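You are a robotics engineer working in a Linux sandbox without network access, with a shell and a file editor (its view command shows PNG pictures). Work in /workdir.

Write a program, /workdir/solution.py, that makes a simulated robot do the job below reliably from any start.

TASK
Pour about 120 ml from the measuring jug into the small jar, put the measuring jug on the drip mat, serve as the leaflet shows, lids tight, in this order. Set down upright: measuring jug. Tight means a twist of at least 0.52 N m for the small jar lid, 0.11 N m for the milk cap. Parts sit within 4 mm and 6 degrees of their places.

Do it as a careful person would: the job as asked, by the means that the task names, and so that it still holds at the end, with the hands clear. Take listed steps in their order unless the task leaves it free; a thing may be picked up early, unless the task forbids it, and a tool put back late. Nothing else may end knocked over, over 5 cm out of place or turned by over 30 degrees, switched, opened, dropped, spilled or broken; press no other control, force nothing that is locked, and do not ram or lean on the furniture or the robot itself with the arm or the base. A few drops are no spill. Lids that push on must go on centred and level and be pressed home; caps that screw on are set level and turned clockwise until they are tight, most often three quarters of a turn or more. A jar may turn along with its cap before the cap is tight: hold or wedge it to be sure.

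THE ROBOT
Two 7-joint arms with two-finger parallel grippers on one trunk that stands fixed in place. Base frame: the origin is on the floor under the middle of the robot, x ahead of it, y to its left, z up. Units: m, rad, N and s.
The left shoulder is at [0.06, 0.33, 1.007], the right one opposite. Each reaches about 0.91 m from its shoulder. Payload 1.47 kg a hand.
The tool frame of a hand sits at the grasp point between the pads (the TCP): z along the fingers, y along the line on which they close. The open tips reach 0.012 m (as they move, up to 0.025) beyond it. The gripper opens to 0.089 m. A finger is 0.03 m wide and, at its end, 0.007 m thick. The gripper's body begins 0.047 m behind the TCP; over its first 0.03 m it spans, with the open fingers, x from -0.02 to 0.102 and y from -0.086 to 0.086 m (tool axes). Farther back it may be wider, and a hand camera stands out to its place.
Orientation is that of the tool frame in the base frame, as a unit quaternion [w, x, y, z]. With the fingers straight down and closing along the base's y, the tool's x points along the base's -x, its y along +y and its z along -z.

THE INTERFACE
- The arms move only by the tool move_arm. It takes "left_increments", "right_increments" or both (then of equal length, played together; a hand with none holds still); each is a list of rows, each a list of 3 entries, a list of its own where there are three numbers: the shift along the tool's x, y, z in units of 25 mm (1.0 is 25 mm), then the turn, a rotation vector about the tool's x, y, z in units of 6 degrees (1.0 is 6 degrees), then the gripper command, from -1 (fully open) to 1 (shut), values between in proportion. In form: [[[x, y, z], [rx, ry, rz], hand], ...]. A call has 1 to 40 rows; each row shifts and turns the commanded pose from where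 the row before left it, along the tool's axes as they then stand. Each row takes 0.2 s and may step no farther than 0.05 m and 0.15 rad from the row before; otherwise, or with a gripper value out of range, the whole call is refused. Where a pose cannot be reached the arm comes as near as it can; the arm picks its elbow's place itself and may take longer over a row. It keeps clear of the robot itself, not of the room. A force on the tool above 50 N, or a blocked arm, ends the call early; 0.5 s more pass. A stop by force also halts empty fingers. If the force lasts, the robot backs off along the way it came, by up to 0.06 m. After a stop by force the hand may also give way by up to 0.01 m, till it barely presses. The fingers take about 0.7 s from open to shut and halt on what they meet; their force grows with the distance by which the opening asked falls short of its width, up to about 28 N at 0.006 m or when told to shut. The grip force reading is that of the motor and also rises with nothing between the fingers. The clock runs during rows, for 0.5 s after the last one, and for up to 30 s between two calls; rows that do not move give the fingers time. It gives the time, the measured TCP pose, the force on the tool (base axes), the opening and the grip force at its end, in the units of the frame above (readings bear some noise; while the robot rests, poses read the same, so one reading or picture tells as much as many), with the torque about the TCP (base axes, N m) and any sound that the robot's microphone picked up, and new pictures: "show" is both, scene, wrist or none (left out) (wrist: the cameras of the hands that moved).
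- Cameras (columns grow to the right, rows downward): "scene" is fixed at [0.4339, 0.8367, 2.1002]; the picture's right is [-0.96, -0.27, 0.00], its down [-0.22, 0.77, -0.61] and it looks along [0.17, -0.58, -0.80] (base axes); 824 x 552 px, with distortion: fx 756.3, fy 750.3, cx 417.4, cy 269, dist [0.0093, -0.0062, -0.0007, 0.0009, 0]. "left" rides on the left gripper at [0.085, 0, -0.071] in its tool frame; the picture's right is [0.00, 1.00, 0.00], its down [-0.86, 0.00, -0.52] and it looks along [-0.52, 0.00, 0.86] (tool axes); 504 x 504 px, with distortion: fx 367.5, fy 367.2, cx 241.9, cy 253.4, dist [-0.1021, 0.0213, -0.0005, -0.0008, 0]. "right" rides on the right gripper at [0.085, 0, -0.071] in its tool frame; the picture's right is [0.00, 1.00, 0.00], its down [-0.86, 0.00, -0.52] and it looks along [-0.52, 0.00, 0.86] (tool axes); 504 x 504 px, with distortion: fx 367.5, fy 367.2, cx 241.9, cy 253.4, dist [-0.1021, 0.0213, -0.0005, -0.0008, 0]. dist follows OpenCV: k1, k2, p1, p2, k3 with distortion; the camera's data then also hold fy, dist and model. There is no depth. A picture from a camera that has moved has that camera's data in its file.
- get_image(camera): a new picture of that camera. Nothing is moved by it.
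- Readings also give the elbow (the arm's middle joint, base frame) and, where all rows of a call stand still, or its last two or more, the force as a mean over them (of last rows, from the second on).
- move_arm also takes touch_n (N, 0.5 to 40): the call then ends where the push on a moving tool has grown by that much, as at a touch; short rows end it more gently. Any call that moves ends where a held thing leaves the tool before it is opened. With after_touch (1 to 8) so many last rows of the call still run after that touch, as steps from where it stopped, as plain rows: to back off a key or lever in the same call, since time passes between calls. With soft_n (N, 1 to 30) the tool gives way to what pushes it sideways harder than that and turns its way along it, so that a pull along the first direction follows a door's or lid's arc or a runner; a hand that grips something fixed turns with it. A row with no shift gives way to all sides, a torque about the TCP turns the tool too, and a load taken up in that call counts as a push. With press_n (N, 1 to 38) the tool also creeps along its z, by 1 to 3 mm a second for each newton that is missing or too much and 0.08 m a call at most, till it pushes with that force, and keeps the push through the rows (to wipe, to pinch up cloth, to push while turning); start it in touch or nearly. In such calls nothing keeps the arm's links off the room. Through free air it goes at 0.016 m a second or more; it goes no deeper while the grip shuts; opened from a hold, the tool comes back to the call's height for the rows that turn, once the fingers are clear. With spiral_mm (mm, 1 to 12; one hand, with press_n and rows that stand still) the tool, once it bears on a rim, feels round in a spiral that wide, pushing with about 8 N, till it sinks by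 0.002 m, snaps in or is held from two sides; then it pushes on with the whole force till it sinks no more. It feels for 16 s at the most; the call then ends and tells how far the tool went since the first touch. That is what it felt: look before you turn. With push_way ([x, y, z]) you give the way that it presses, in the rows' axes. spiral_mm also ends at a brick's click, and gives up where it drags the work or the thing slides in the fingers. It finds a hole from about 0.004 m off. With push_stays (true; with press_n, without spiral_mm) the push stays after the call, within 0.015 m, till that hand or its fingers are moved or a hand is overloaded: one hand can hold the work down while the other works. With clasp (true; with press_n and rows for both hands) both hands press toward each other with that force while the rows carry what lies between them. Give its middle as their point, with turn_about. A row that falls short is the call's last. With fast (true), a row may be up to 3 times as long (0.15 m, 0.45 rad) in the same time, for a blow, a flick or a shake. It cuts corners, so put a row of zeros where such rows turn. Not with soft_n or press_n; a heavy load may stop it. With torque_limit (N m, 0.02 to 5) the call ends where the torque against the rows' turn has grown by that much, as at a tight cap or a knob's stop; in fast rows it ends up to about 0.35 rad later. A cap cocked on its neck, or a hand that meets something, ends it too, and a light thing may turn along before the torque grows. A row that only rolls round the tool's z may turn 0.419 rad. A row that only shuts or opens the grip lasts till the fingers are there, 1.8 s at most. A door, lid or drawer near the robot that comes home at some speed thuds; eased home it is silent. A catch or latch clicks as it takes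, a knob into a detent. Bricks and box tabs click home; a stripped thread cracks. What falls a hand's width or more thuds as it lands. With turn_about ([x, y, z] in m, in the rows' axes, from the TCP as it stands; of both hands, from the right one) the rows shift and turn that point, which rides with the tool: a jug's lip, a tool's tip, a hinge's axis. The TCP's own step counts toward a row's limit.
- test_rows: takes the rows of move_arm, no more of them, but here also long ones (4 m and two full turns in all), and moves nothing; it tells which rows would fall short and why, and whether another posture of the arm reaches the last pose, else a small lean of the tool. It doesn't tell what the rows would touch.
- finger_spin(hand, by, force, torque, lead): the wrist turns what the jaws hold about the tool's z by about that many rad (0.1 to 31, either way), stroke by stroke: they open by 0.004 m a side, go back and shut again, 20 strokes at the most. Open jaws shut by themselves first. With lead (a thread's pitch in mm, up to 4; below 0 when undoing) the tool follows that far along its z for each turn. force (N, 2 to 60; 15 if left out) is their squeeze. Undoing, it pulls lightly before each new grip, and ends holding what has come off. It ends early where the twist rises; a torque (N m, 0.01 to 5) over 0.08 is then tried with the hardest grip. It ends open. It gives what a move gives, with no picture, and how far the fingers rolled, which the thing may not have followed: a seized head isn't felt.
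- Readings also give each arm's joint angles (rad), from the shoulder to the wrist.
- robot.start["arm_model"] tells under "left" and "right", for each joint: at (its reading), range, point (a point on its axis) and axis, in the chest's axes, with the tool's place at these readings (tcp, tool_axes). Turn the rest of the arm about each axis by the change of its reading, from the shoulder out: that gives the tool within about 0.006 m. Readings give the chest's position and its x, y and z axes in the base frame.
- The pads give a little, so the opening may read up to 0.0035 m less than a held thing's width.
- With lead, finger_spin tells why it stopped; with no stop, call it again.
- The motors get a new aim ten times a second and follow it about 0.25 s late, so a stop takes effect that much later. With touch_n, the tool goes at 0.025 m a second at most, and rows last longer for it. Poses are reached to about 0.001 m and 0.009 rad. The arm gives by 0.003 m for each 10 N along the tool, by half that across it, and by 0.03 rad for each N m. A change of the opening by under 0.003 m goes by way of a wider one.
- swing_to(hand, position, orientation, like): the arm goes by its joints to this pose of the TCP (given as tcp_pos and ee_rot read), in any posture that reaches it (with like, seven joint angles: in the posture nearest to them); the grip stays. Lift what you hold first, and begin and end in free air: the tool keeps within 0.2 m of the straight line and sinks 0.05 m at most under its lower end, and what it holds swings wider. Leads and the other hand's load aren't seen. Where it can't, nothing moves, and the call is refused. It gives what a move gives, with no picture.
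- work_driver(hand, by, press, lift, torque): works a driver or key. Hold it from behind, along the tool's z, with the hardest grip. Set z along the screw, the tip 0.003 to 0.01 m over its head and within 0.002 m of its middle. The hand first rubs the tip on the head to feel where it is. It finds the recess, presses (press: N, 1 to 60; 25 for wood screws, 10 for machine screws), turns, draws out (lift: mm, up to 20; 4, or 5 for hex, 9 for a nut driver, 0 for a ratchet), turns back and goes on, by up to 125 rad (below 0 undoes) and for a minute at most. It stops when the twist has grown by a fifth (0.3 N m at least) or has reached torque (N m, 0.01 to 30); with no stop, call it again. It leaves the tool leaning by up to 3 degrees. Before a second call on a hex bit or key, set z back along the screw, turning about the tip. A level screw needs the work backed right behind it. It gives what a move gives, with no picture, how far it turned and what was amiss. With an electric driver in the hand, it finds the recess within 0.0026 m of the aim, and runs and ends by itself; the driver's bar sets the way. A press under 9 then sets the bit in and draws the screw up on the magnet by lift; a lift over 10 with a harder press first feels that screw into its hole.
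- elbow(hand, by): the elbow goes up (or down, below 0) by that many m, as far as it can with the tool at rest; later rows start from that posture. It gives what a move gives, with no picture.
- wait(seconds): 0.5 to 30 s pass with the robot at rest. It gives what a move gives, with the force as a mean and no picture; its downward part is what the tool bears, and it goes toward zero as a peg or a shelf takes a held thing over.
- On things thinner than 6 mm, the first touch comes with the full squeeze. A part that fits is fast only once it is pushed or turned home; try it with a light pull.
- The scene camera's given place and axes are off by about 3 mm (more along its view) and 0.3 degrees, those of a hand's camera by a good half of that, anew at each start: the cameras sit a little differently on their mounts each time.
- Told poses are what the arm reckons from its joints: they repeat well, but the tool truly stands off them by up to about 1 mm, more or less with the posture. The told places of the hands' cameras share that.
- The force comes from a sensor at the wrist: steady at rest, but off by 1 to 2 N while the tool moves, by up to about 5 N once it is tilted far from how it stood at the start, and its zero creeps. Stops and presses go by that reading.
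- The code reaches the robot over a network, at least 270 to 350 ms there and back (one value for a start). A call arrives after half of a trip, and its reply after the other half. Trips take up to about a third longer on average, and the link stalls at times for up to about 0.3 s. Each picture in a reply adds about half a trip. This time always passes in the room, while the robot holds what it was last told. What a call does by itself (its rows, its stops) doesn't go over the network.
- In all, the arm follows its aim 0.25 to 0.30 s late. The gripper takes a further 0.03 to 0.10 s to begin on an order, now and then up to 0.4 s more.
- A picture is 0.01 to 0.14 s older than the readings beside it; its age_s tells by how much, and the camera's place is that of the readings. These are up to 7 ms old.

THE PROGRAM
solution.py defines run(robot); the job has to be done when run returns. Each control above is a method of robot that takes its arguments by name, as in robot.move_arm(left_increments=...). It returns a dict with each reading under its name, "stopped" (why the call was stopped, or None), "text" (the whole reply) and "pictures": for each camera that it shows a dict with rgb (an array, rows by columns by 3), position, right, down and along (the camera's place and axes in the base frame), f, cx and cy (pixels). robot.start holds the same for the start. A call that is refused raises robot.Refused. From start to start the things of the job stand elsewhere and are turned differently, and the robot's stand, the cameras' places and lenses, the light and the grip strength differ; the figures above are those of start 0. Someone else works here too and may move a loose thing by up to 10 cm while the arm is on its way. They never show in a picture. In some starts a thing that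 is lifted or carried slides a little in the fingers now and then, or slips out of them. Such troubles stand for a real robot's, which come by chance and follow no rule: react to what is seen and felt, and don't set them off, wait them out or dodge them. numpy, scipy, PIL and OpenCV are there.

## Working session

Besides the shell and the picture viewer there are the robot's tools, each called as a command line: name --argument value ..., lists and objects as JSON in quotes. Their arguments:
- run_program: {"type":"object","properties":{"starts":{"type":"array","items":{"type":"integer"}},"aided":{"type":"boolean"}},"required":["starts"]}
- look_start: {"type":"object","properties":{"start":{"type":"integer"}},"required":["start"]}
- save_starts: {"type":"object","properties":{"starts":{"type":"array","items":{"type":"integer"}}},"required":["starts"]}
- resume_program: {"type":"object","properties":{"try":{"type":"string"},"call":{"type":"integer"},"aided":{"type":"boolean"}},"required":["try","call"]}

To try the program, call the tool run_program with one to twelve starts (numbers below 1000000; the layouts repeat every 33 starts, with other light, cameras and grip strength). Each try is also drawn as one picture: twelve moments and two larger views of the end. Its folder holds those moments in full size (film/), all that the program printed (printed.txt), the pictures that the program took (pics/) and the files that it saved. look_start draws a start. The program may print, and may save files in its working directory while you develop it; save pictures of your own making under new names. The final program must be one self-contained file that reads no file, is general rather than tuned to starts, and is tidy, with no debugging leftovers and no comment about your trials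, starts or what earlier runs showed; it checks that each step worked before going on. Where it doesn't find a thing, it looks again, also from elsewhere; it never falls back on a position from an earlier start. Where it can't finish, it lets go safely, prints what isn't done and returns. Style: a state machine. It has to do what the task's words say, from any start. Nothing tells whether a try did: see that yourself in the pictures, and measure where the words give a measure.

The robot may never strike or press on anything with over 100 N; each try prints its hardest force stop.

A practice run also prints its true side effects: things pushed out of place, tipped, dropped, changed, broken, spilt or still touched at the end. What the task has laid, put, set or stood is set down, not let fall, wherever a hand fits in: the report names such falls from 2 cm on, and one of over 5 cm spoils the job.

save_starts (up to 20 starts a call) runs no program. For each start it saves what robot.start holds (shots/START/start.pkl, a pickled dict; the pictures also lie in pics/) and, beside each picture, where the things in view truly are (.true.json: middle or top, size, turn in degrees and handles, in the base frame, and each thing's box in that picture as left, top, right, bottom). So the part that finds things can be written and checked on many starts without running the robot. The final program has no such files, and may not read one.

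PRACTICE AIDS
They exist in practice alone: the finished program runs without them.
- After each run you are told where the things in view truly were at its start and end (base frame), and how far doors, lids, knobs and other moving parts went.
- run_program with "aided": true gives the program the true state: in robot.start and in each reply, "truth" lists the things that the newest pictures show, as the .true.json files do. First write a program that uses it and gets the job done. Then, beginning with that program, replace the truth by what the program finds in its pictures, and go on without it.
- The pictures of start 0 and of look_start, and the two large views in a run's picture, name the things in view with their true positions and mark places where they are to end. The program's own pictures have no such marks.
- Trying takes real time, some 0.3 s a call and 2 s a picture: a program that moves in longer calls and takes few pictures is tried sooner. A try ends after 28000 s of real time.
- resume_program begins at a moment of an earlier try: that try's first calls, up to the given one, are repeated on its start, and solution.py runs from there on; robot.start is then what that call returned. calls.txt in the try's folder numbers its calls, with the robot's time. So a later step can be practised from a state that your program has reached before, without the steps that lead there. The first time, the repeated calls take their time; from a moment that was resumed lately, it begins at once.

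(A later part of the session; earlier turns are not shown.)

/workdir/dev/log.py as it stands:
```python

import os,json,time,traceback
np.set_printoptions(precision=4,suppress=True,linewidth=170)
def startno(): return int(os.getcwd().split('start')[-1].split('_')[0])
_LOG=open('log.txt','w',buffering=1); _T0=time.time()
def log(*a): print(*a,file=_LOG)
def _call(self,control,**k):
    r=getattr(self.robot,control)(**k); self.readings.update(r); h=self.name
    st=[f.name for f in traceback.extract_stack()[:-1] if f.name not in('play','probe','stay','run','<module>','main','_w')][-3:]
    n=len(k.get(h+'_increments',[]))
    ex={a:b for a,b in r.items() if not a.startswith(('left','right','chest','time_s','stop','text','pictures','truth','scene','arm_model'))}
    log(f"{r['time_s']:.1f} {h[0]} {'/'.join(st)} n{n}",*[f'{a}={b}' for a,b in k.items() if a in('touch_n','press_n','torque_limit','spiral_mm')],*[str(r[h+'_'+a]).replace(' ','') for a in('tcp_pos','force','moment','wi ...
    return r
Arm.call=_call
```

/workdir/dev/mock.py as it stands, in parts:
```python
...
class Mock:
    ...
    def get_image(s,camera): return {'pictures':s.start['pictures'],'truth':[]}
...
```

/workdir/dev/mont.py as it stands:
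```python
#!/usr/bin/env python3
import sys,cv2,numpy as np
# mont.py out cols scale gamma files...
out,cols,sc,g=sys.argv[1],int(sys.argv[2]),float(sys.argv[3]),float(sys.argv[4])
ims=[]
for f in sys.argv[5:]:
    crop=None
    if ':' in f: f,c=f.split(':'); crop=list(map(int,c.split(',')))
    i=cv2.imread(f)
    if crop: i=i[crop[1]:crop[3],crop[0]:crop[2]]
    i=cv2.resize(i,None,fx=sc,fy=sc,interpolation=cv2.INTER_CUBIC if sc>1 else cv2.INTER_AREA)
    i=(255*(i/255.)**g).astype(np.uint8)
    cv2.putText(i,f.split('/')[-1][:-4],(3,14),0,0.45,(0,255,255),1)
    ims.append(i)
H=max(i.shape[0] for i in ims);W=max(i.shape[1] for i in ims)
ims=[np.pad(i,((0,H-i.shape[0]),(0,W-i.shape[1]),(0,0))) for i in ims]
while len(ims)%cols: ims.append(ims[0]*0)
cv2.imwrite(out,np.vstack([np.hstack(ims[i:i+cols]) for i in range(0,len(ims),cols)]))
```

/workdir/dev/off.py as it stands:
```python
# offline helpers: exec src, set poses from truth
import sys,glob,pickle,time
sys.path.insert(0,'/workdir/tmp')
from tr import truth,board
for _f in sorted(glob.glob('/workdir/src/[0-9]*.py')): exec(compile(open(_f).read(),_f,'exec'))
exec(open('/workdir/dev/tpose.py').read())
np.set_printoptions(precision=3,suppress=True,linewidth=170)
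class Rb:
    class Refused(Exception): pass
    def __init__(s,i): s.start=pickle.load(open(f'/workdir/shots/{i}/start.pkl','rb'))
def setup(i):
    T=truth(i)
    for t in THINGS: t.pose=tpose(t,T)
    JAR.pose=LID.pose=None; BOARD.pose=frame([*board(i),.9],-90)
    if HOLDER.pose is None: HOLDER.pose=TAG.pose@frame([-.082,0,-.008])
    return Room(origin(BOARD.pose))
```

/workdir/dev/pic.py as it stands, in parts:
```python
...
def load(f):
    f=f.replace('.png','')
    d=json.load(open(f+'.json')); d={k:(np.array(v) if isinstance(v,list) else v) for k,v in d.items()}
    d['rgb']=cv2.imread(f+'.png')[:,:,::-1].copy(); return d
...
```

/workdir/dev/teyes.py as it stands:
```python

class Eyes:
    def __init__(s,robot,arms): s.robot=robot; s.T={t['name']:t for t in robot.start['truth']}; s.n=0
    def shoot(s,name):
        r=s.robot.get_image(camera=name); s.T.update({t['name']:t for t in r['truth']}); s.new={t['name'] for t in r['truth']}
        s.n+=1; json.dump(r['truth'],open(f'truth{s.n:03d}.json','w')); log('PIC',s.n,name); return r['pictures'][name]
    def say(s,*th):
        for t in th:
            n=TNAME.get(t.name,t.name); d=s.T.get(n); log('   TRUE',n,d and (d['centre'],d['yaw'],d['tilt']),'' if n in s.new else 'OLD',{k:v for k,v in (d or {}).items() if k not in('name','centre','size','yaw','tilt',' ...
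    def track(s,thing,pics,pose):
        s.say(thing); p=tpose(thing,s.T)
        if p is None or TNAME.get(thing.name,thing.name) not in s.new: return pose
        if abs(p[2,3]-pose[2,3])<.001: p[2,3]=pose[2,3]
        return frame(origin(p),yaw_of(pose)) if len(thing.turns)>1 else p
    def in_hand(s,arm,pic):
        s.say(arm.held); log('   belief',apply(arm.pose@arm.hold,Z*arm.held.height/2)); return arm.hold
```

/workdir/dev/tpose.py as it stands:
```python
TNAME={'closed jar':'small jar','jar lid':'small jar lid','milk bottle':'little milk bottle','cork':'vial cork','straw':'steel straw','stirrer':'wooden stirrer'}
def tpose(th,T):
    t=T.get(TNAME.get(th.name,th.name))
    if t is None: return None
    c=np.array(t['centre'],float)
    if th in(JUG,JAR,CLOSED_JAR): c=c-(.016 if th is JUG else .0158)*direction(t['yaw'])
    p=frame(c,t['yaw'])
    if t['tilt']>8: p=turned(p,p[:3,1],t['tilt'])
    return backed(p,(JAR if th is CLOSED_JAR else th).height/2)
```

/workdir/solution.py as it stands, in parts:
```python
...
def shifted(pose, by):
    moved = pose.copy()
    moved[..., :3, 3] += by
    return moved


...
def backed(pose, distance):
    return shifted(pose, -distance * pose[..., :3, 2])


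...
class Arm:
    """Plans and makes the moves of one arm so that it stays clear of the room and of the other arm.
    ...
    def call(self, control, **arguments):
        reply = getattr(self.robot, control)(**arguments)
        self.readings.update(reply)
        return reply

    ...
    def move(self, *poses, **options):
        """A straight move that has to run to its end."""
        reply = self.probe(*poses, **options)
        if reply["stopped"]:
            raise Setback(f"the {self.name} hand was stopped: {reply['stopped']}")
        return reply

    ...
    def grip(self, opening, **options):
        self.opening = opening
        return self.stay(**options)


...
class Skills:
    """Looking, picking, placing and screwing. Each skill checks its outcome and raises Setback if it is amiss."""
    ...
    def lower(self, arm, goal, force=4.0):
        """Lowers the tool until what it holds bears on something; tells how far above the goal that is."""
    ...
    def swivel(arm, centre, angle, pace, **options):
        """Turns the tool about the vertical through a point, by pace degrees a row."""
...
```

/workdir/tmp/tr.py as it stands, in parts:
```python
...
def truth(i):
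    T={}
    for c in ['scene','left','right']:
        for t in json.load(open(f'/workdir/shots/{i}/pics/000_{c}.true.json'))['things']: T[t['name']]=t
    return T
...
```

```bash
cd /workdir; grep -v -e PIC -e 'go/travel' runs/008_start25/log.txt | sed -n '18,85p' | cut -c1-175
```

```text
63.8 r hold_jar/close_on/grip n1 [0.2924,-0.0728,0.9991] [0.2,-0.1,0.3] [0.03,0.04,-0.02] 0.0408 y134.7  
   TRUE small jar ([0.363, -0.143, 0.951], 135.0, 0)  
65.5 r hold_jar/close_on/move n1 [0.3032,-0.0833,0.9889] [-0.4,-0.5,0.5] [0.07,0.02,0.06] 0.0408 y135.2  
67.6 r hold_jar/close_on/move n6 [0.3272,-0.1072,0.9653] [-0.2,-0.3,0.9] [0.11,0.07,0.04] 0.0408 y135.3  
69.2 r close_on/squeeze/grip n1 [0.3271,-0.1072,0.9653] [-0.1,-0.3,0.9] [0.08,0.07,0.01] 0.0109 y135.3  
75.3 l open_jar/unscrew/grip n1 [0.3743,-0.1542,1.0474] [-0.1,0.2,0.0] [-0.04,-0.03,0.01] 0.0779 y-105.1  
77.8 l open_jar/unscrew/move n5 [0.3742,-0.1541,1.013] [0.0,0.7,-0.3] [-0.11,-0.01,0.01] 0.0779 y-105.1  
79.7 l open_jar/unscrew/grip n1 [0.3737,-0.1537,1.0135] [-2.8,0.6,-0.6] [-0.09,0.0,0.02] 0.0636 y-105.0  
80.8 l open_jar/unscrew/swivel n1 press_n=6 [0.3739,-0.1541,1.0133] [-1.7,0.9,2.8] [0.01,0.05,-0.17] 0.0632 y-103.2  
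81.9 l open_jar/unscrew/swivel n1 press_n=6 [0.3739,-0.1545,1.0129] [-1.4,1.5,4.1] [-0.01,0.01,-0.29] 0.0632 y-101.4  
83.1 l open_jar/unscrew/swivel n1 press_n=6 [0.3745,-0.1544,1.0129] [-0.6,2.8,6.2] [0.05,0.1,-0.5] 0.0629 y-99.7  
84.2 l open_jar/unscrew/swivel n1 press_n=6 [0.3753,-0.1542,1.0129] [-1.2,2.9,6.7] [0.06,0.0,-0.57] 0.0629 y-98.1  
85.5 l open_jar/unscrew/swivel n2 press_n=6 [0.376,-0.1538,1.0127] [1.5,3.1,4.7] [0.14,-0.19,-0.67] 0.0629 y-94.0  
86.8 l open_jar/unscrew/swivel n2 press_n=6 [0.3771,-0.1524,1.0129] [2.8,4.7,6.9] [0.13,-0.1,-0.85] 0.0632 y-90.3  
88.6 l open_jar/unscrew/swivel n4 press_n=6 [0.3784,-0.1528,1.0127] [4.7,1.1,5.6] [0.08,-0.16,-0.62] 0.0639 y-81.6  
92.0 l open_jar/unscrew/swivel n12 press_n=4 [0.3706,-0.1481,1.0072] [1.6,5.2,1.3] [-0.1,-0.09,-0.53] 0.0639 y14.3  
   TRUE small jar ([0.368, -0.136, 0.952], 150.0, 2)  
   TRUE small jar lid ([0.38, -0.145, 0.999], 151.0, 2)  
94.5 l _run_code/open_jar/unscrew n5 touch_n=4 [0.3709,-0.1476,1.0076] [1.0,5.5,0.5] [-0.04,-0.05,-0.43] 0.0639 y14.4  
95.8 r _run_code/open_jar/unscrew n2 [0.3276,-0.1085,0.9653] [-1.4,-5.0,2.5] [0.13,-0.12,0.18] 0.0122 y134.6  
97.7 l open_jar/lift/move n5 [0.3649,-0.1457,1.0386] [-6.7,8.2,-22.5] [-0.25,0.24,-0.06] 0.0649 y15.0  
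100.6 r open_jar/let_go_of_jar/grip n1 [0.335,-0.1093,0.9818] [0.1,-0.2,0.5] [0.05,0.05,0.01] 0.0405 y131.6  
102.1 r open_jar/let_go_of_jar/move n3 [0.2908,-0.072,0.9975] [-0.1,0.1,0.7] [0.05,0.05,0.0] 0.0405 y131.6  
104.6 r park/travel/travel n0 [0.2081,-0.1813,1.1815] [-0.5,-0.3,0.3] [0.06,-0.01,0.07] 0.0405 y106.8  
107.0 r park/travel/travel n0 [0.1434,-0.4615,1.2382] [-0.2,-0.2,-0.4] [0.02,-0.02,0.0] 0.0405 y-10.6  
108.8 r park/travel/travel n0 [0.2002,-0.6202,1.2202] [-0.1,0.4,-0.1] [-0.06,-0.02,0.01] 0.0405 y-50.1  
   TRUE small jar lid ([0.381, 0.168, 0.937], 157.0, 87)  
   belief [0.3768 0.1591 0.955 ]
116.0 l lay_lid_aside/set_down/move n4 [0.3785,0.162,0.9566] [-1.9,2.8,5.5] [0.06,0.21,-0.02] 0.0619 y60.3 stopped in row 4 (left hand): the force on the tool passed its limit
real 278.52059388160706
```

View /workdir/runs/008_start25/film.png

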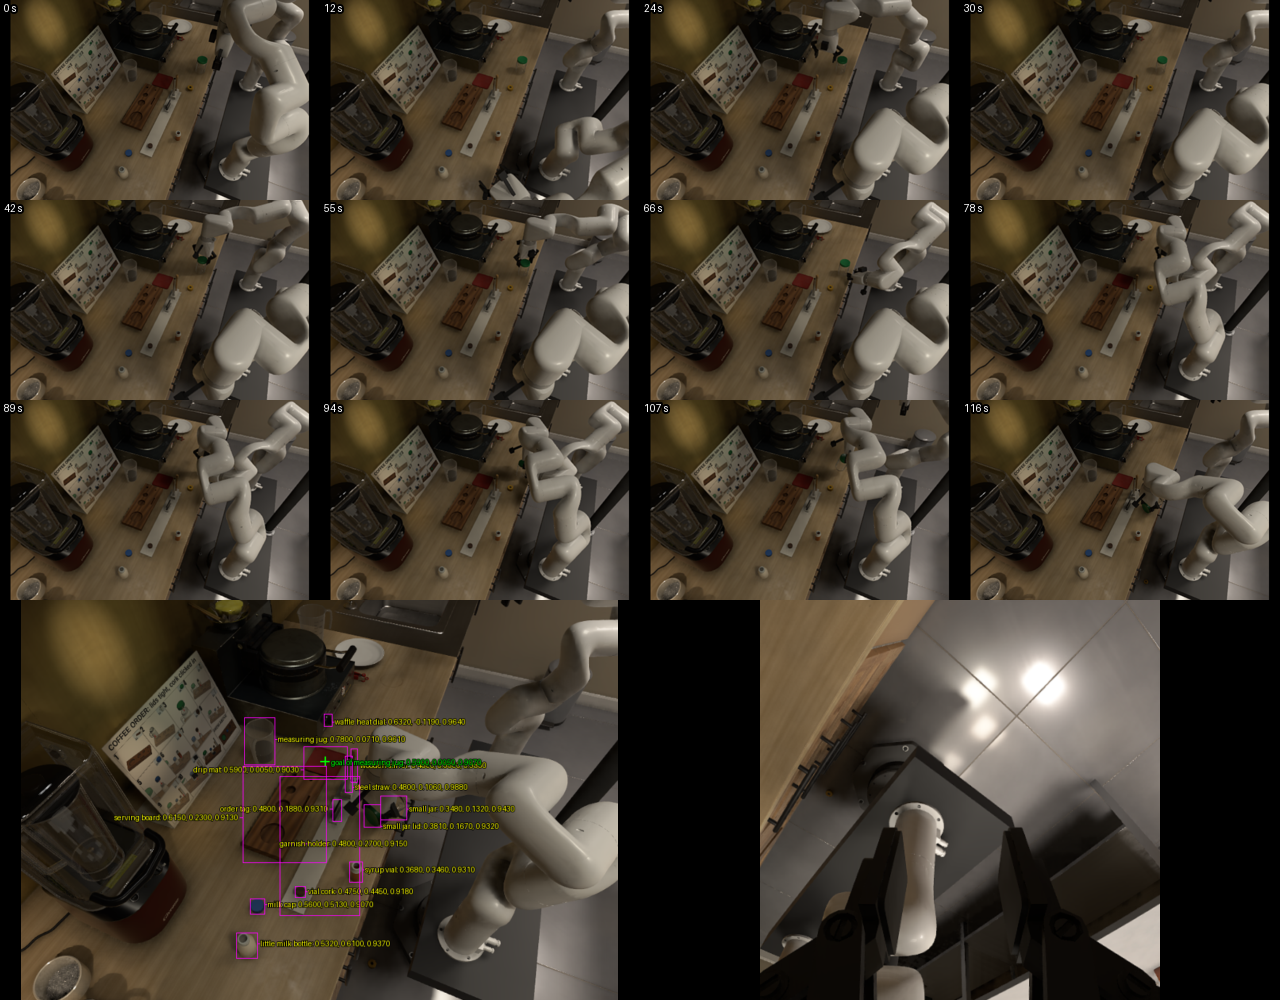

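```bash
cd /workdir
grep -v -e PIC -e 'travel' -e belief -e 'close_on/move' -e 'close_on/grip' -e 'release/' -e 'insert/move' -e 'lift/move' runs/008_start15/log.txt | sed 's/_run_code.//; s/stopped in row.*asked.*/TOUCH/; s/stopped in row.*as much as.*/TOUCH/; s/little milk //' | cut -c1-150 | awk '/TRUE/{printf " |%s",$0;next}{printf "\n%s",$0}' | sed 's/  */ /g; s/TRUE //g'
```

```text
 | bottle ([0.409, 0.326, 0.937], 118.0, 0) 
38.2 l close_on/squeeze/grip n1 [0.4094,0.3259,0.9539] [0.0,0.1,0.0] [-0.02,-0.01,0.01] 0.0396 y-1.8 | bottle ([0.631, 0.126, 0.994], 90.0, 0) | serving board ([0.615, 0.13, 0.913], -90.0, 0) 
48.6 l place/insert/lower n8 touch_n=4.0 [0.631,0.1245,0.9661] [0.1,0.0,0.0] [-0.02,-0.01,0.0] 0.0396 y-29.7 TOUCH | bottle ([0.631, 0.125, 0.949], 90.0, 0) | milk cap ([0.43, -0.028, 0.907], 9.0, 0) 
63.8 l close_on/squeeze/grip n1 [0.4272,-0.0303,0.9301] [0.0,0.1,-0.1] [-0.01,-0.02,-0.03] 0.0335 y-140.7 | milk cap ([0.631, 0.126, 1.026], 1.0, 0) | bottle ([0.631, 0.125, 0.949], 90.0, 0) 
76.0 l place/insert/lower n7 touch_n=4.0 [0.6281,0.123,1.0098] [-0.1,0.3,0.5] [-0.03,-0.02,-0.03] 0.0335 y-149.5 TOUCH
77.4 l place/insert/lower n3 touch_n=4.0 [0.628,0.1229,1.0098] [-0.2,0.3,0.3] [-0.02,-0.04,-0.03] 0.0335 y-149.5 TOUCH | milk cap ([0.631, 0.125, 0.987], 1.0, 0) | bottle ([0.631, 0.125, 0.949], 90.0, 0) 
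87.7 l small/screw/move n5 [0.6313,0.1249,0.9982] [-0.3,0.2,0.1] [-0.03,-0.05,0.01] 0.0472 y15.3 
89.4 l small/screw/grip n1 [0.6312,0.1247,0.9985] [0.0,0.2,0.5] [-0.03,-0.02,0.01] 0.0324 y15.2 
92.0 l small/screw/swivel n7 press_n=12 torque_limit=0.08 [0.631,0.1239,0.9982] [-1.8,1.2,11.8] [0.08,0.14,0.02] 0.0324 y-34.6 
94.3 l small/screw/swivel n7 press_n=12 torque_limit=0.08 [0.6304,0.1234,0.9976] [-0.2,-0.5,12.0] [-0.04,0.03,0.03] 0.0324 y-85.1 
96.6 l small/screw/swivel n7 press_n=12 torque_limit=0.08 [0.6295,0.1238,0.9972] [0.8,-1.6,11.6] [-0.05,0.0,0.02] 0.0324 y-134.8 
98.9 l small/screw/swivel n7 press_n=12 torque_limit=0.08 [0.6293,0.1245,0.9967] [0.4,-1.8,12.0] [-0.1,0.0,0.04] 0.0324 y175.1 | milk cap ([0.63, 0.125, 0.985], 160.0, 0) | bottle ([0.63, 0.125, 0.949], 88.0, 0) 
100.7 l small/screw/grip n1 [0.6283,0.1275,0.9879] [0.0,0.4,-0.1] [-0.05,-0.01,0.01] 0.0475 y175.1 
106.7 l small/screw/swivel n25 [0.6341,0.1237,0.9875] [-0.1,0.2,0.0] [-0.04,-0.03,0.02] 0.0475 y15.2 
107.9 l small/screw/move n2 [0.6311,0.1247,0.9983] [-0.3,0.5,-0.2] [-0.07,-0.06,0.01] 0.0475 y15.1 
109.7 l small/screw/grip n1 [0.6312,0.1246,0.9982] [0.0,0.3,0.0] [-0.05,-0.02,0.01] 0.0331 y15.1 
111.9 l small/screw/swivel n7 press_n=12 torque_limit=0.08 [0.6311,0.1237,0.9977] [-1.5,0.9,10.7] [-0.11,0.07,0.02] 0.0331 y-34.6 
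114.6 l small/screw/swivel n7 press_n=12 torque_limit=0.08 [0.6307,0.1235,0.9972] [-1.8,-0.2,10.8] [-0.07,-0.02,0.03] 0.0331 y-84.5 
117.0 l small/screw/swivel n7 press_n=12 torque_limit=0.08 [0.6298,0.124,0.997] [-0.3,-1.0,12.8] [-0.07,-0.04,0.04] 0.0331 y-134.8 
119.2 l small/screw/swivel n7 press_n=12 torque_limit=0.08 [0.6293,0.1249,0.9966] [0.7,-1.5,12.6] [-0.06,-0.01,0.03] 0.0331 y175.3 | milk cap ([0.631, 0.125, 0.983], -40.0, 0) | bottle ([0.631, 0.125, 0.949], 86.0, 0) 
120.9 l small/screw/grip n1 [0.6285,0.1276,0.9862] [0.0,0.2,0.0] [-0.03,-0.01,0.01] 0.0479 y175.2 
126.7 l small/screw/swivel n25 [0.6344,0.1227,0.9867] [-0.2,0.3,-0.1] [-0.03,-0.04,0.01] 0.0479 y15.3 
127.9 l small/screw/move n2 [0.63,0.1251,0.9984] [-0.2,0.4,-0.3] [-0.06,-0.04,0.02] 0.0479 y15.2 
129.2 l small/screw/grip n1 [0.6302,0.1248,0.9989] [-0.2,0.1,0.1] [-0.08,-0.06,0.01] 0.0331 y15.2 
131.4 l small/screw/swivel n7 press_n=12 torque_limit=0.08 [0.6306,0.1247,0.9982] [-2.6,0.9,11.1] [-0.07,-0.02,0.01] 0.0331 y-35.0 
134.1 l small/screw/swivel n7 press_n=12 torque_limit=0.08 [0.6307,0.1248,0.9974] [-1.3,-0.1,11.2] [-0.11,-0.03,0.04] 0.0331 y-84.7 
136.1 l small/screw/swivel n7 press_n=12 torque_limit=0.08 [0.6312,0.1252,0.9973] [-0.7,-0.1,0.5] [-0.05,-0.04,0.01] 0.0331 y-118.3 TOUCH
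137.8 l small/swivel n4 press_n=12 [0.6316,0.1248,0.9969] [-2.7,1.3,11.4] [-0.1,0.05,0.09] 0.0331 y-124.1 | milk cap ([0.632, 0.125, 0.982], -178.0, 0) | bottle ([0.632, 0.125, 0.949], 79.0, 0) 
139.8 l small/swivel n4 press_n=12 [0.6319,0.1249,0.9965] [-3.8,2.0,12.3] [-0.03,0.06,0.09] 0.0331 y-129.9 | milk cap ([0.632, 0.125, 0.982], 177.0, 0) | bottle ([0.632, 0.125, 0.949], 76.0, 0) 
142.0 l small/swivel n4 press_n=18 [0.6322,0.1248,0.9952] [-3.3,2.8,15.8] [0.01,0.11,0.08] 0.0328 y-136.0 | milk cap ([0.632, 0.125, 0.982], 175.0, 0) | bottle ([0.632, 0.125, 0.949], 75.0, 0) 
144.1 l small/swivel n4 press_n=18 [0.6322,0.1248,0.9948] [-4.0,2.1,17.4] [0.17,0.18,0.13] 0.0328 y-141.7 | milk cap ([0.632, 0.125, 0.982], 170.0, 0) | bottle ([0.632, 0.125, 0.949], 73.0, 0) 
146.3 l small/swivel n4 press_n=24 [0.6323,0.1244,0.9944] [-4.4,3.0,23.6] [0.04,0.19,0.14] 0.0328 y-147.8 | milk cap ([0.633, 0.125, 0.982], 165.0, 0) | bottle ([0.632, 0.125, 0.949], 72.0, 0) 
148.3 l small/swivel n4 press_n=24 [0.6327,0.1244,0.9943] [-4.6,3.1,23.5] [0.1,0.09,0.17] 0.0328 y-153.8 | milk cap ([0.633, 0.125, 0.982], 159.0, 0) | bottle ([0.633, 0.125, 0.949], 69.0, 0) 
150.6 l small/swivel n4 press_n=30 [0.6329,0.1244,0.9873] [-1.9,3.0,21.8] [0.12,0.04,0.07] 0.0324 y-159.6 | milk cap ([0.633, 0.125, 0.982], 157.0, 0) | bottle ([0.633, 0.125, 0.949], 67.0, 0) 
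152.7 l small/swivel n4 press_n=30 [0.6328,0.1243,0.9872] [-5.0,4.0,29.9] [0.16,0.14,0.23] 0.0324 y-165.6 | milk cap ([0.633, 0.125, 0.982], 151.0, 0) | bottle ([0.633, 0.125, 0.949], 61.0, 0) 
154.8 l small/swivel n4 press_n=30 [0.6327,0.1241,0.9872] [-4.6,4.6,29.5] [0.15,0.12,0.24] 0.0324 y-171.5 | milk cap ([0.633, 0.125, 0.982], 146.0, 0) | bottle ([0.633, 0.125, 0.949], 56.0, 0) 
156.6 l small/grip n1 [0.6309,0.1243,0.9651] [-0.5,0.4,-0.3] [-0.05,-0.08,0.01] 0.0497 y-172.3 
158.0 l small/move n3 [0.6307,0.1241,1.0145] [-0.4,0.3,-0.3] [-0.05,-0.05,0.01] 0.0497 y-172.3 | syrup vial ([0.408, 0.199, 0.931], -154.0, 0) 
176.6 r close_on/squeeze/grip n1 [0.4067,0.1959,0.9539] [0.0,-0.2,0.1] [0.05,-0.02,0.0] 0.0281 y71.3 | syrup vial ([0.636, 0.064, 0.989], -180.0, 0) | serving board ([0.616, 0.13, 0.913], -90.0, 0) 
185.5 r place/insert/lower n8 touch_n=4.0 [0.6339,0.0615,0.9767] [-0.4,-1.0,-0.6] [0.0,0.04,-0.01] 0.0281 y45.3 TOUCH
187.0 r place/insert/lower n5 touch_n=4.0 [0.6337,0.0618,0.9769] [-0.6,-0.8,-1.1] [-0.05,0.05,-0.01] 0.0281 y45.3 TOUCH
205.2 r seat/place/insert n3 press_n=5 spiral_mm=4 [0.6321,0.0561,0.9656] [-2.1,0.6,4.4] [0.09,0.17,0.01] 0.0281 y46.5 {'the right tool went since th
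206.7 r place/insert/lower n2 touch_n=4.0 [0.6319,0.0559,0.9656] [0.1,1.5,0.7] [0.04,0.02,-0.01] 0.0281 y46.5 TOUCH | syrup vial ([0.634, 0.058, 0.943], -179.0, 0) | vial cork ([0.397, 0.112, 0.91], -26.0, 0) 
220.8 r close_on/squeeze/grip n1 [0.395,0.1071,0.9332] [0.1,-0.1,-0.2] [0.01,0.02,-0.01] 0.0241 y64.1 | vial cork ([0.635, 0.058, 1.021], -44.0, 0) | syrup vial ([0.634, 0.058, 0.943], -179.0, 0) 
230.6 r place/insert/lower n7 touch_n=4.0 [0.6308,0.0547,0.9972] [0.3,0.1,-0.2] [0.02,-0.04,0.0] 0.0241 y46.2 TOUCH | vial cork ([0.634, 0.058, 0.975], -44.0, 0) | syrup vial ([0.634, 0.058, 0.943], -179.0, 0) 
235.6 r small2/grip n1 [0.6191,0.0433,1.056] [0.1,0.0,-0.1] [0.0,0.01,0.01] 0.0 y46.2 
236.9 r small2/move n2 [0.6197,0.0429,1.0202] [0.0,0.0,0.2] [0.0,-0.01,0.0] 0.0 y46.2 
238.8 r small2/lower n5 touch_n=4.0 [0.6193,0.0434,1.0072] [-0.1,-0.1,1.5] [0.01,0.01,-0.01] 0.0 y46.2 
240.6 r _run_module_as_main/small2 n5 press_n=8 [0.6206,0.0446,1.0075] [-1.7,-1.6,7.3] [0.04,-0.05,-0.01] 0.0 y46.3 
242.5 r _run_module_as_main/small2 n5 press_n=12 [0.622,0.0458,1.0077] [-2.4,-1.9,11.2] [0.01,-0.05,-0.01] 0.0 y46.2 
244.3 r _run_module_as_main/small2 n5 press_n=16 [0.622,0.0464,1.0075] [-3.8,-3.1,14.5] [0.08,-0.07,-0.02] 0.0 y46.2 
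246.2 r _run_module_as_main/small2 n5 press_n=20 [0.6232,0.047,1.0076] [-5.4,-3.6,18.9] [0.08,-0.07,-0.02] 0.0 y46.2 
248.0 r _run_module_as_main/small2 n5 press_n=25 [0.6238,0.0477,1.0078] [-5.9,-4.5,23.9] [0.1,-0.06,-0.01] 0.0 y46.3 
249.9 r _run_module_as_main/small2 n5 press_n=30 [0.6257,0.0488,1.0082] [-5.5,-4.9,29.0] [0.12,-0.12,-0.02] 0.0 y46.2 
251.7 r _run_module_as_main/small2 n5 press_n=36 [0.6281,0.0505,1.0085] [-4.5,-5.6,34.6] [0.27,-0.16,0.01] 0.0 y46.3 
253.5 r small2/move n4 [0.6278,0.0509,1.0351] [0.0,0.0,-0.3] [0.01,-0.01,-0.01] 0.0 y46.2 | vial cork ([0.634, 0.06, 0.975], -44.0, 0) | syrup vial ([0.634, 0.06, 0.943], -180.0, 0) | steel straw ([0.497, -0.009, 0.988], -91.0, 0) 
264.4 r close_on/squeeze/grip n1 [0.497,-0.0106,1.0593] [0.0,0.4,0.1] [-0.06,0.03,0.0] 0.0119 y88.9 | steel straw ([0.65, 0.008, 1.029], -135.0, 0) | serving board ([0.615, 0.126, 0.913], -91.0, 0) 
274.6 r place/insert/lower n11 touch_n=4.0 [0.6457,0.0034,1.0552] [0.6,-0.1,0.6] [-0.01,-0.01,0.02] 0.0119 y44.4 TOUCH | steel straw ([0.647, 0.004, 0.984], -135.0, 0) | wooden stirrer ([0.496, -0.049, 0.983], -91.0, 0) 
289.2 r close_on/squeeze/grip n1 [0.495,-0.0498,1.0568] [0.4,0.2,0.0] [-0.03,0.05,0.0] 0.014 y44.0 | wooden stirrer ([0.593, 0.005, 1.024], -91.0, 0) | serving board ([0.615, 0.126, 0.913], -91.0, 0) 
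298.8 r place/insert/lower n11 touch_n=4.0 [0.5922,0.0036,1.0525] [-0.6,-0.5,3.5] [-0.03,0.04,-0.01] 0.014 y43.9 | wooden stirrer ([0.594, 0.005, 0.979], -91.0, 0) | order tag ([0.498, 0.073, 0.931], -91.0, 0) 
312.1 r close_on/squeeze/grip n1 [0.4989,0.0727,0.9569] [-0.1,0.1,0.9] [0.0,0.0,0.0] 0.0047 y89.0 | order tag ([0.574, 0.087, 0.98], -91.0, 1) | serving board ([0.615, 0.126, 0.913], -91.0, 0) 
321.2 r place/insert/lower n8 touch_n=4.0 [0.5746,0.0863,0.9728] [0.5,0.5,0.6] [0.0,-0.04,0.01] 0.0047 y88.7 TOUCH
323.5 r place/insert/lower n6 touch_n=4.0 [0.5747,0.0859,0.9627] [0.7,0.4,0.6] [0.02,-0.06,0.01] 0.0047 y88.9 TOUCH
324.8 r place/insert/lower n2 touch_n=4.0 [0.5752,0.0861,0.9627] [0.0,0.1,1.0] [0.01,-0.02,-0.01] 0.0047 y88.9 TOUCH | order tag ([0.575, 0.086, 0.937], -91.0, 0) 
real 668.8474400043488
```

```bash
cd /workdir && sed -n '36,50p' runs/008_start25/calls.txt | cut -c1-120; python3 dev/mont.py tmp/m.png 3 1 0.7 $(ls runs/008_start25/pics/*.png | tail -5 | head -4 | tail -3)
```

```text
36 67.6 s move_arm
37 69.2 s move_arm
38 71.6 s swing_to
39 74.0 s swing_to
40 75.3 s move_arm
41 75.7 s get_image
42 77.8 s move_arm
43 79.7 s move_arm
44 80.8 s move_arm
45 81.9 s move_arm
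46 83.1 s move_arm
47 84.2 s move_arm
48 85.5 s move_arm
49 86.8 s move_arm
50 88.6 s move_arm
```

View /workdir/tmp/m.png

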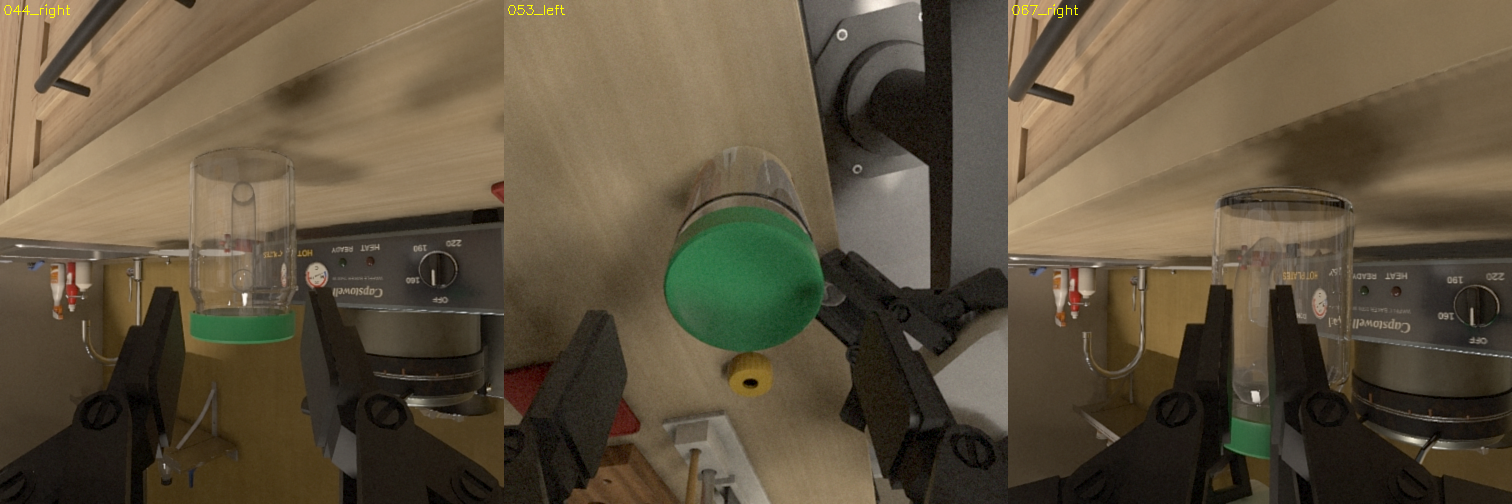

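```bash
cd /workdir
cat > dev/res.py <<'E'

import pickle
def fixstart(robot):
    if 'arm_model' not in robot.start: robot.start['arm_model']=ARMM
class Rig:
    def __init__(s,robot):
        fixstart(robot); s.robot=robot; rd=dict(robot.start); s.L,s.R=Arm(robot,'left',rd),Arm(robot,'right',rd); s.L.other=s.R; s.R.other=s.L; s.L.call('wait',seconds=.5)
    def tr(s,cam,*names):
        r=s.robot.get_image(camera=cam); N={t['name']:t for t in r['truth']}
        log('   TRUE',*[(n,N[n]['centre'],N[n]['yaw'],N[n]['tilt']) for n in names if n in N]); return N
E
python3 -c "
import pickle,numpy as np,json
d=pickle.load(open('/workdir/shots/0/start.pkl','rb'))['arm_model']
print('ARMM='+json.dumps({h:{k:np.array(d[h][k]).tolist() for k in('point','range')} for h in('left','right')}))" >> dev/res.py
python3 - <<'E'
p='/workdir/dev/log.py'; s=open(p).read()
s=s.replace("'moment','width')]","'moment','width','grasp_force')]").replace("(r['stopped'] or '')[:90],ex or '')","(r['stopped'] or '').split(': ',1)[-1][:45],ex or '',*[l for l in r['text'].split('\\n') if any(w in l.lower() for w in('sound','click','thud','crack','heard','microph'))])").replace("'main','_w')","'main','_w','_run_code','_run_module_as_main')")
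open(p,'w').write(s)
E
cat > dev/exp3.py <<'E'

def run(robot):
    e=Rig(robot); L,R=e.L,e.R; L.opening=.078; R.opening=0; J=('small jar','small jar lid')
    R.grip(.03); R.move(shifted(backed(R.pose,-.003),Z*.009)); R.grip(0)
    c=np.array(e.tr('left',*J)['small jar lid']['centre'])
    p=L.pose; p[:3,3]=c+Z*.006; L.move(p,step=.008); print(L.grip(0)['text'])
    for i in range(12): Skills.swivel(L,c,2,2)
    e.tr('right',*J); L.grip(.078); c=np.array(e.tr('right',*J)['small jar lid']['centre']); p[:3,3]=c+Z*.006; L.move(p)
    r=L.call('finger_spin',hand='left',by=-1.0,force=60,torque=3,lead=-3); print(r['text'])
    e.tr('right',*J)
E
cat src/[0-9]*.py dev/log.py dev/res.py dev/exp3.py > solution.py
```

```text
(no output)
```

resume_program --try "008_start25" --call 40 --aided true

```text
start 25: the program ran to its end; ended at 111 s after 25 calls; force stops 0; side effects: cb jar is still touched; picture: runs/009_start25/film.png
truly, at the start (base frame, m): measuring jug middle [0.78, 0.071, 0.961], turned 102.0 degrees; small jar middle [0.392, -0.19, 0.951], turned -108.0 degrees; drip mat middle [0.59, 0.005, 0.903], turned -90.0 degrees; little milk bottle middle [0.532, 0.61, 0.937], turned 165.0 degrees; syrup vial middle [0.368, 0.346, 0.931], turned -179.0 degrees; steel straw middle [0.48, 0.106, 0.988], turned -90.0 degrees; wooden stirrer middle [0.48, 0.066, 0.983], turned -90.0 degrees; order tag middle [0.48, 0.188, 0.931], turned -90.0 degrees; small jar lid middle [0.397, -0.175, 0.998], turned -108.0 degrees; milk cap middle [0.56, 0.513, 0.907], turned -27.0 degrees; vial cork middle [0.475, 0.445, 0.918], turned -157.0 degrees; pump collar middle [0.41, 0.0, 0.909], turned -84.0 degrees; waffle heat dial middle [0.632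, -0.119, 0.964], turned to 0.0 degrees (shut 0.0, open 210.0); garnish holder middle [0.48, 0.27, 0.915], turned -90.0 degrees
truly, at the end (base frame, m): measuring jug middle [0.78, 0.071, 0.961], turned 102.0 degrees; small jar middle [0.363, -0.142, 0.951], turned 135.0 degrees; drip mat middle [0.59, 0.005, 0.903], turned -90.0 degrees; little milk bottle middle [0.532, 0.61, 0.937], turned 165.0 degrees; syrup vial middle [0.368, 0.346, 0.931], turned -179.0 degrees; steel straw middle [0.48, 0.106, 0.988], turned -90.0 degrees; wooden stirrer middle [0.48, 0.066, 0.983], turned -90.0 degrees; order tag middle [0.48, 0.188, 0.931], turned -90.0 degrees; small jar lid middle [0.374, -0.153, 0.999], turned -171.0 degrees; milk cap middle [0.56, 0.513, 0.907], turned -27.0 degrees; vial cork middle [0.475, 0.445, 0.918], turned -157.0 degrees; pump collar middle [0.41, 0.0, 0.909], turned -84.0 degrees; waffle heat dial middle [0.632, -0.119, 0.964], turned to 0.0 degrees (shut 0.0, open 210.0); top counter unit drawer middle [0.552, -0.249, 0.779], slid to 0.0 (shut 0.0, open 0.475); garnish holder middle [0.48, 0.27, 0.915], turned -90.0 degrees; second counter unit drawer middle [0.552, -0.249, 0.635], slid to 0.0 (shut 0.0, open 0.475)
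truly, parts that move: waffle heat dial turns from 0 (shut) to 210 (open) degrees: 0 at the start, 0 to 0 on the way, 0 at the end; blender speed dial turns from 0 (shut) to 120 (open) degrees: 0 at the start, 0 to 0 on the way, 0 at the end; pulse key slides from 0 (shut) to 2 (open) mm: -0 at the start, -0 to -0 on the way, -0 at the end; frothing disc turns from 0 (shut) to 360 (open) degrees: 0 at the start, 0 to 0 on the way, 0 at the end; waffle iron lid turns from 0 (shut) to 86 (open) degrees: -0 at the start, -0 to -0 on the way, -0 at the end; top counter unit drawer slides from 0 (shut) to 475 (open) mm: 0 at the start, 0 to 0 on the way, 0 at the end; second counter unit drawer slides from 0 (shut) to 475 (open) mm: 0 at the start, 0 to 0 on the way, 0 at the end
time_s: 85.2
left_tcp_pos: [0.3738, -0.1532, 1.0043]
left_ee_rot: [-0.001, -0.608, 0.794, 0.001]
left_force: [0.0, 0.5, 0.3]
left_mean force: [-0.21, 0.38, 0.09]
left_moment: [-0.07, 0.0, 0.02]
left_width: 0.0632
left_grasp_force: 27.8
left_joint angles: [0.23, 0.557, 1.045, 1.459, -0.478, 1.401, -0.546]
left_elbow: [0.2221, 0.2449, 1.242]
right_tcp_pos: [0.329, -0.1085, 0.9729]
right_ee_rot: [0.427, 0.338, 0.82, -0.177]
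right_force: [0.1, 0.2, 0.9]
right_mean force: [0.11, 0.32, 0.87]
right_moment: [0.08, 0.09, -0.02]
right_width: 0.0109
right_grasp_force: 28.4
right_joint angles: [0.14, -0.34, 1.011, 2.419, -0.644, 1.309, -0.981]
right_elbow: [-0.017, -0.296, 1.2929]
left joints allow a turn about the tool's z of: [2.793, -3.84]
chest position: [-0.0001, -0.0002, 1.007]
chest axes: [[1.0, 0.0, 0.0], [0.0, 1.0, 0.0], [0.0, 0.0, 1.0]]
time_s: 110.2
left_tcp_pos: [0.3771, -0.154, 1.004]
left_ee_rot: [-0.001, 0.919, -0.395, -0.005]
left_force: [0.0, -0.1, -0.2]
left_mean force: [-0.31, 0.03, 0.08]
left_moment: [0.02, -0.02, 0.0]
left_width: 0.0789
left_grasp_force: 0.1
left_joint angles: [0.468, 0.443, 0.681, 1.449, -0.274, 1.358, 0.351]
left_elbow: [0.1901, 0.227, 1.254]
right_tcp_pos: [0.3287, -0.1089, 0.9726]
right_ee_rot: [0.426, 0.339, 0.82, -0.178]
right_force: [0.3, -0.3, 1.3]
right_mean force: [0.2, 0.31, 1.77]
right_moment: [-0.09, -0.01, 0.02]
right_width: 0.0109
right_grasp_force: 27.8
right_joint angles: [0.138, -0.337, 1.012, 2.417, -0.642, 1.312, -0.979]
right_elbow: [-0.0161, -0.2961, 1.293]
chest position: [-0.0001, -0.0002, 1.007]
chest axes: [[1.0, 0.0, 0.0], [0.0, 1.0, 0.0], [0.0, 0.0, 1.0]]
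fingers rolled: -0.995
strokes: 1
```

```bash
cd /workdir && cat runs/009_start25/log.txt | cut -c1-150
```

```text
76.7 l __init__ n0 [0.3744,-0.1544,1.0477] [-0.2,0.3,0.2] [-0.05,-0.03,0.0] 0.0779 0.1 y-105.1  
78.0 r grip n1 [0.3271,-0.1067,0.9653] [-0.3,-0.2,1.0] [0.11,0.06,0.04] 0.0296 0.1 y135.3  
79.1 r move n1 [0.3292,-0.1088,0.9724] [-0.2,-0.5,0.5] [0.08,0.03,0.04] 0.0296 0.1 y135.3  
80.7 r grip n1 [0.329,-0.1083,0.9729] [0.4,0.5,0.7] [0.06,0.09,-0.02] 0.0109 28.7 y135.3  
   TRUE ('small jar', [0.363, -0.142, 0.951], 135.0, 0) ('small jar lid', [0.374, -0.153, 0.998], 135.0, 0)
83.3 l move n6 [0.374,-0.153,1.0038] [0.0,0.3,-0.2] [-0.04,-0.01,0.01] 0.0779 0.0 y-105.1  
85.2 l grip n1 [0.3738,-0.1532,1.0043] [0.0,0.5,0.3] [-0.07,0.0,0.02] 0.0632 27.8 y-105.1  
86.3 l swivel n1 [0.374,-0.1533,1.0043] [0.7,0.0,0.4] [-0.02,-0.03,-0.27] 0.0632 27.8 y-103.6  
87.5 l swivel n1 [0.3742,-0.1531,1.0043] [1.3,1.2,-0.1] [-0.02,0.03,-0.51] 0.0629 26.8 y-101.8  
88.6 l swivel n1 [0.3743,-0.1529,1.0044] [1.0,1.0,-0.1] [-0.03,-0.06,-0.67] 0.0629 27.0 y-100.4  
89.7 l swivel n1 [0.3747,-0.1525,1.0045] [1.9,0.7,1.0] [0.05,-0.01,-0.75] 0.0629 26.8 y-98.5  
90.9 l swivel n1 [0.3744,-0.1529,1.0044] [3.2,1.7,2.0] [-0.01,0.01,-0.85] 0.0629 27.0 y-96.6  
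92.0 l swivel n1 [0.3748,-0.1527,1.0044] [3.0,1.9,1.8] [-0.01,-0.04,-0.91] 0.0629 27.0 y-94.6  
93.1 l swivel n1 [0.3751,-0.1526,1.0044] [3.3,2.3,1.8] [0.07,-0.2,-0.97] 0.0629 27.2 y-92.6  
94.2 l swivel n1 [0.3754,-0.1523,1.0045] [3.8,2.2,0.5] [0.05,-0.1,-0.95] 0.0629 26.9 y-90.6  
95.4 l swivel n1 [0.3756,-0.1523,1.0046] [4.0,3.0,2.0] [0.01,-0.23,-0.97] 0.0629 26.8 y-88.4  
96.5 l swivel n1 [0.3758,-0.1522,1.0046] [3.7,3.0,1.8] [0.06,-0.24,-0.96] 0.0629 26.7 y-86.6  
97.6 l swivel n1 [0.3759,-0.1522,1.0046] [3.7,2.9,1.7] [0.03,-0.25,-0.88] 0.0629 26.8 y-84.5  
98.8 l swivel n1 [0.3758,-0.1521,1.0047] [3.3,1.9,1.7] [0.15,-0.28,-0.81] 0.0629 26.8 y-82.5  
   TRUE ('small jar', [0.364, -0.139, 0.951], 142.0, 1) ('small jar lid', [0.376, -0.149, 0.999], 152.0, 1)
101.0 l grip n1 [0.3758,-0.1524,1.0048] [-0.2,0.3,0.0] [-0.04,-0.04,0.0] 0.0775 0.1 y-82.5  
   TRUE ('small jar', [0.363, -0.142, 0.951], 136.0, 0) ('small jar lid', [0.374, -0.153, 0.998], 146.0, 0)
103.3 l move n4 [0.3719,-0.1525,1.0032] [0.0,0.2,0.1] [-0.03,0.0,0.0] 0.0775 0.0 y-103.9  
110.2 l  n0 [0.3771,-0.154,1.004] [0.0,-0.1,-0.2] [0.02,-0.02,0.0] 0.0789 0.1 y-46.5  {'fingers rolled': -0.995, 'strokes': 1}
   TRUE ('small jar', [0.363, -0.142, 0.951], 135.0, 0) ('small jar lid', [0.374, -0.153, 0.999], -171.0, 0)
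```

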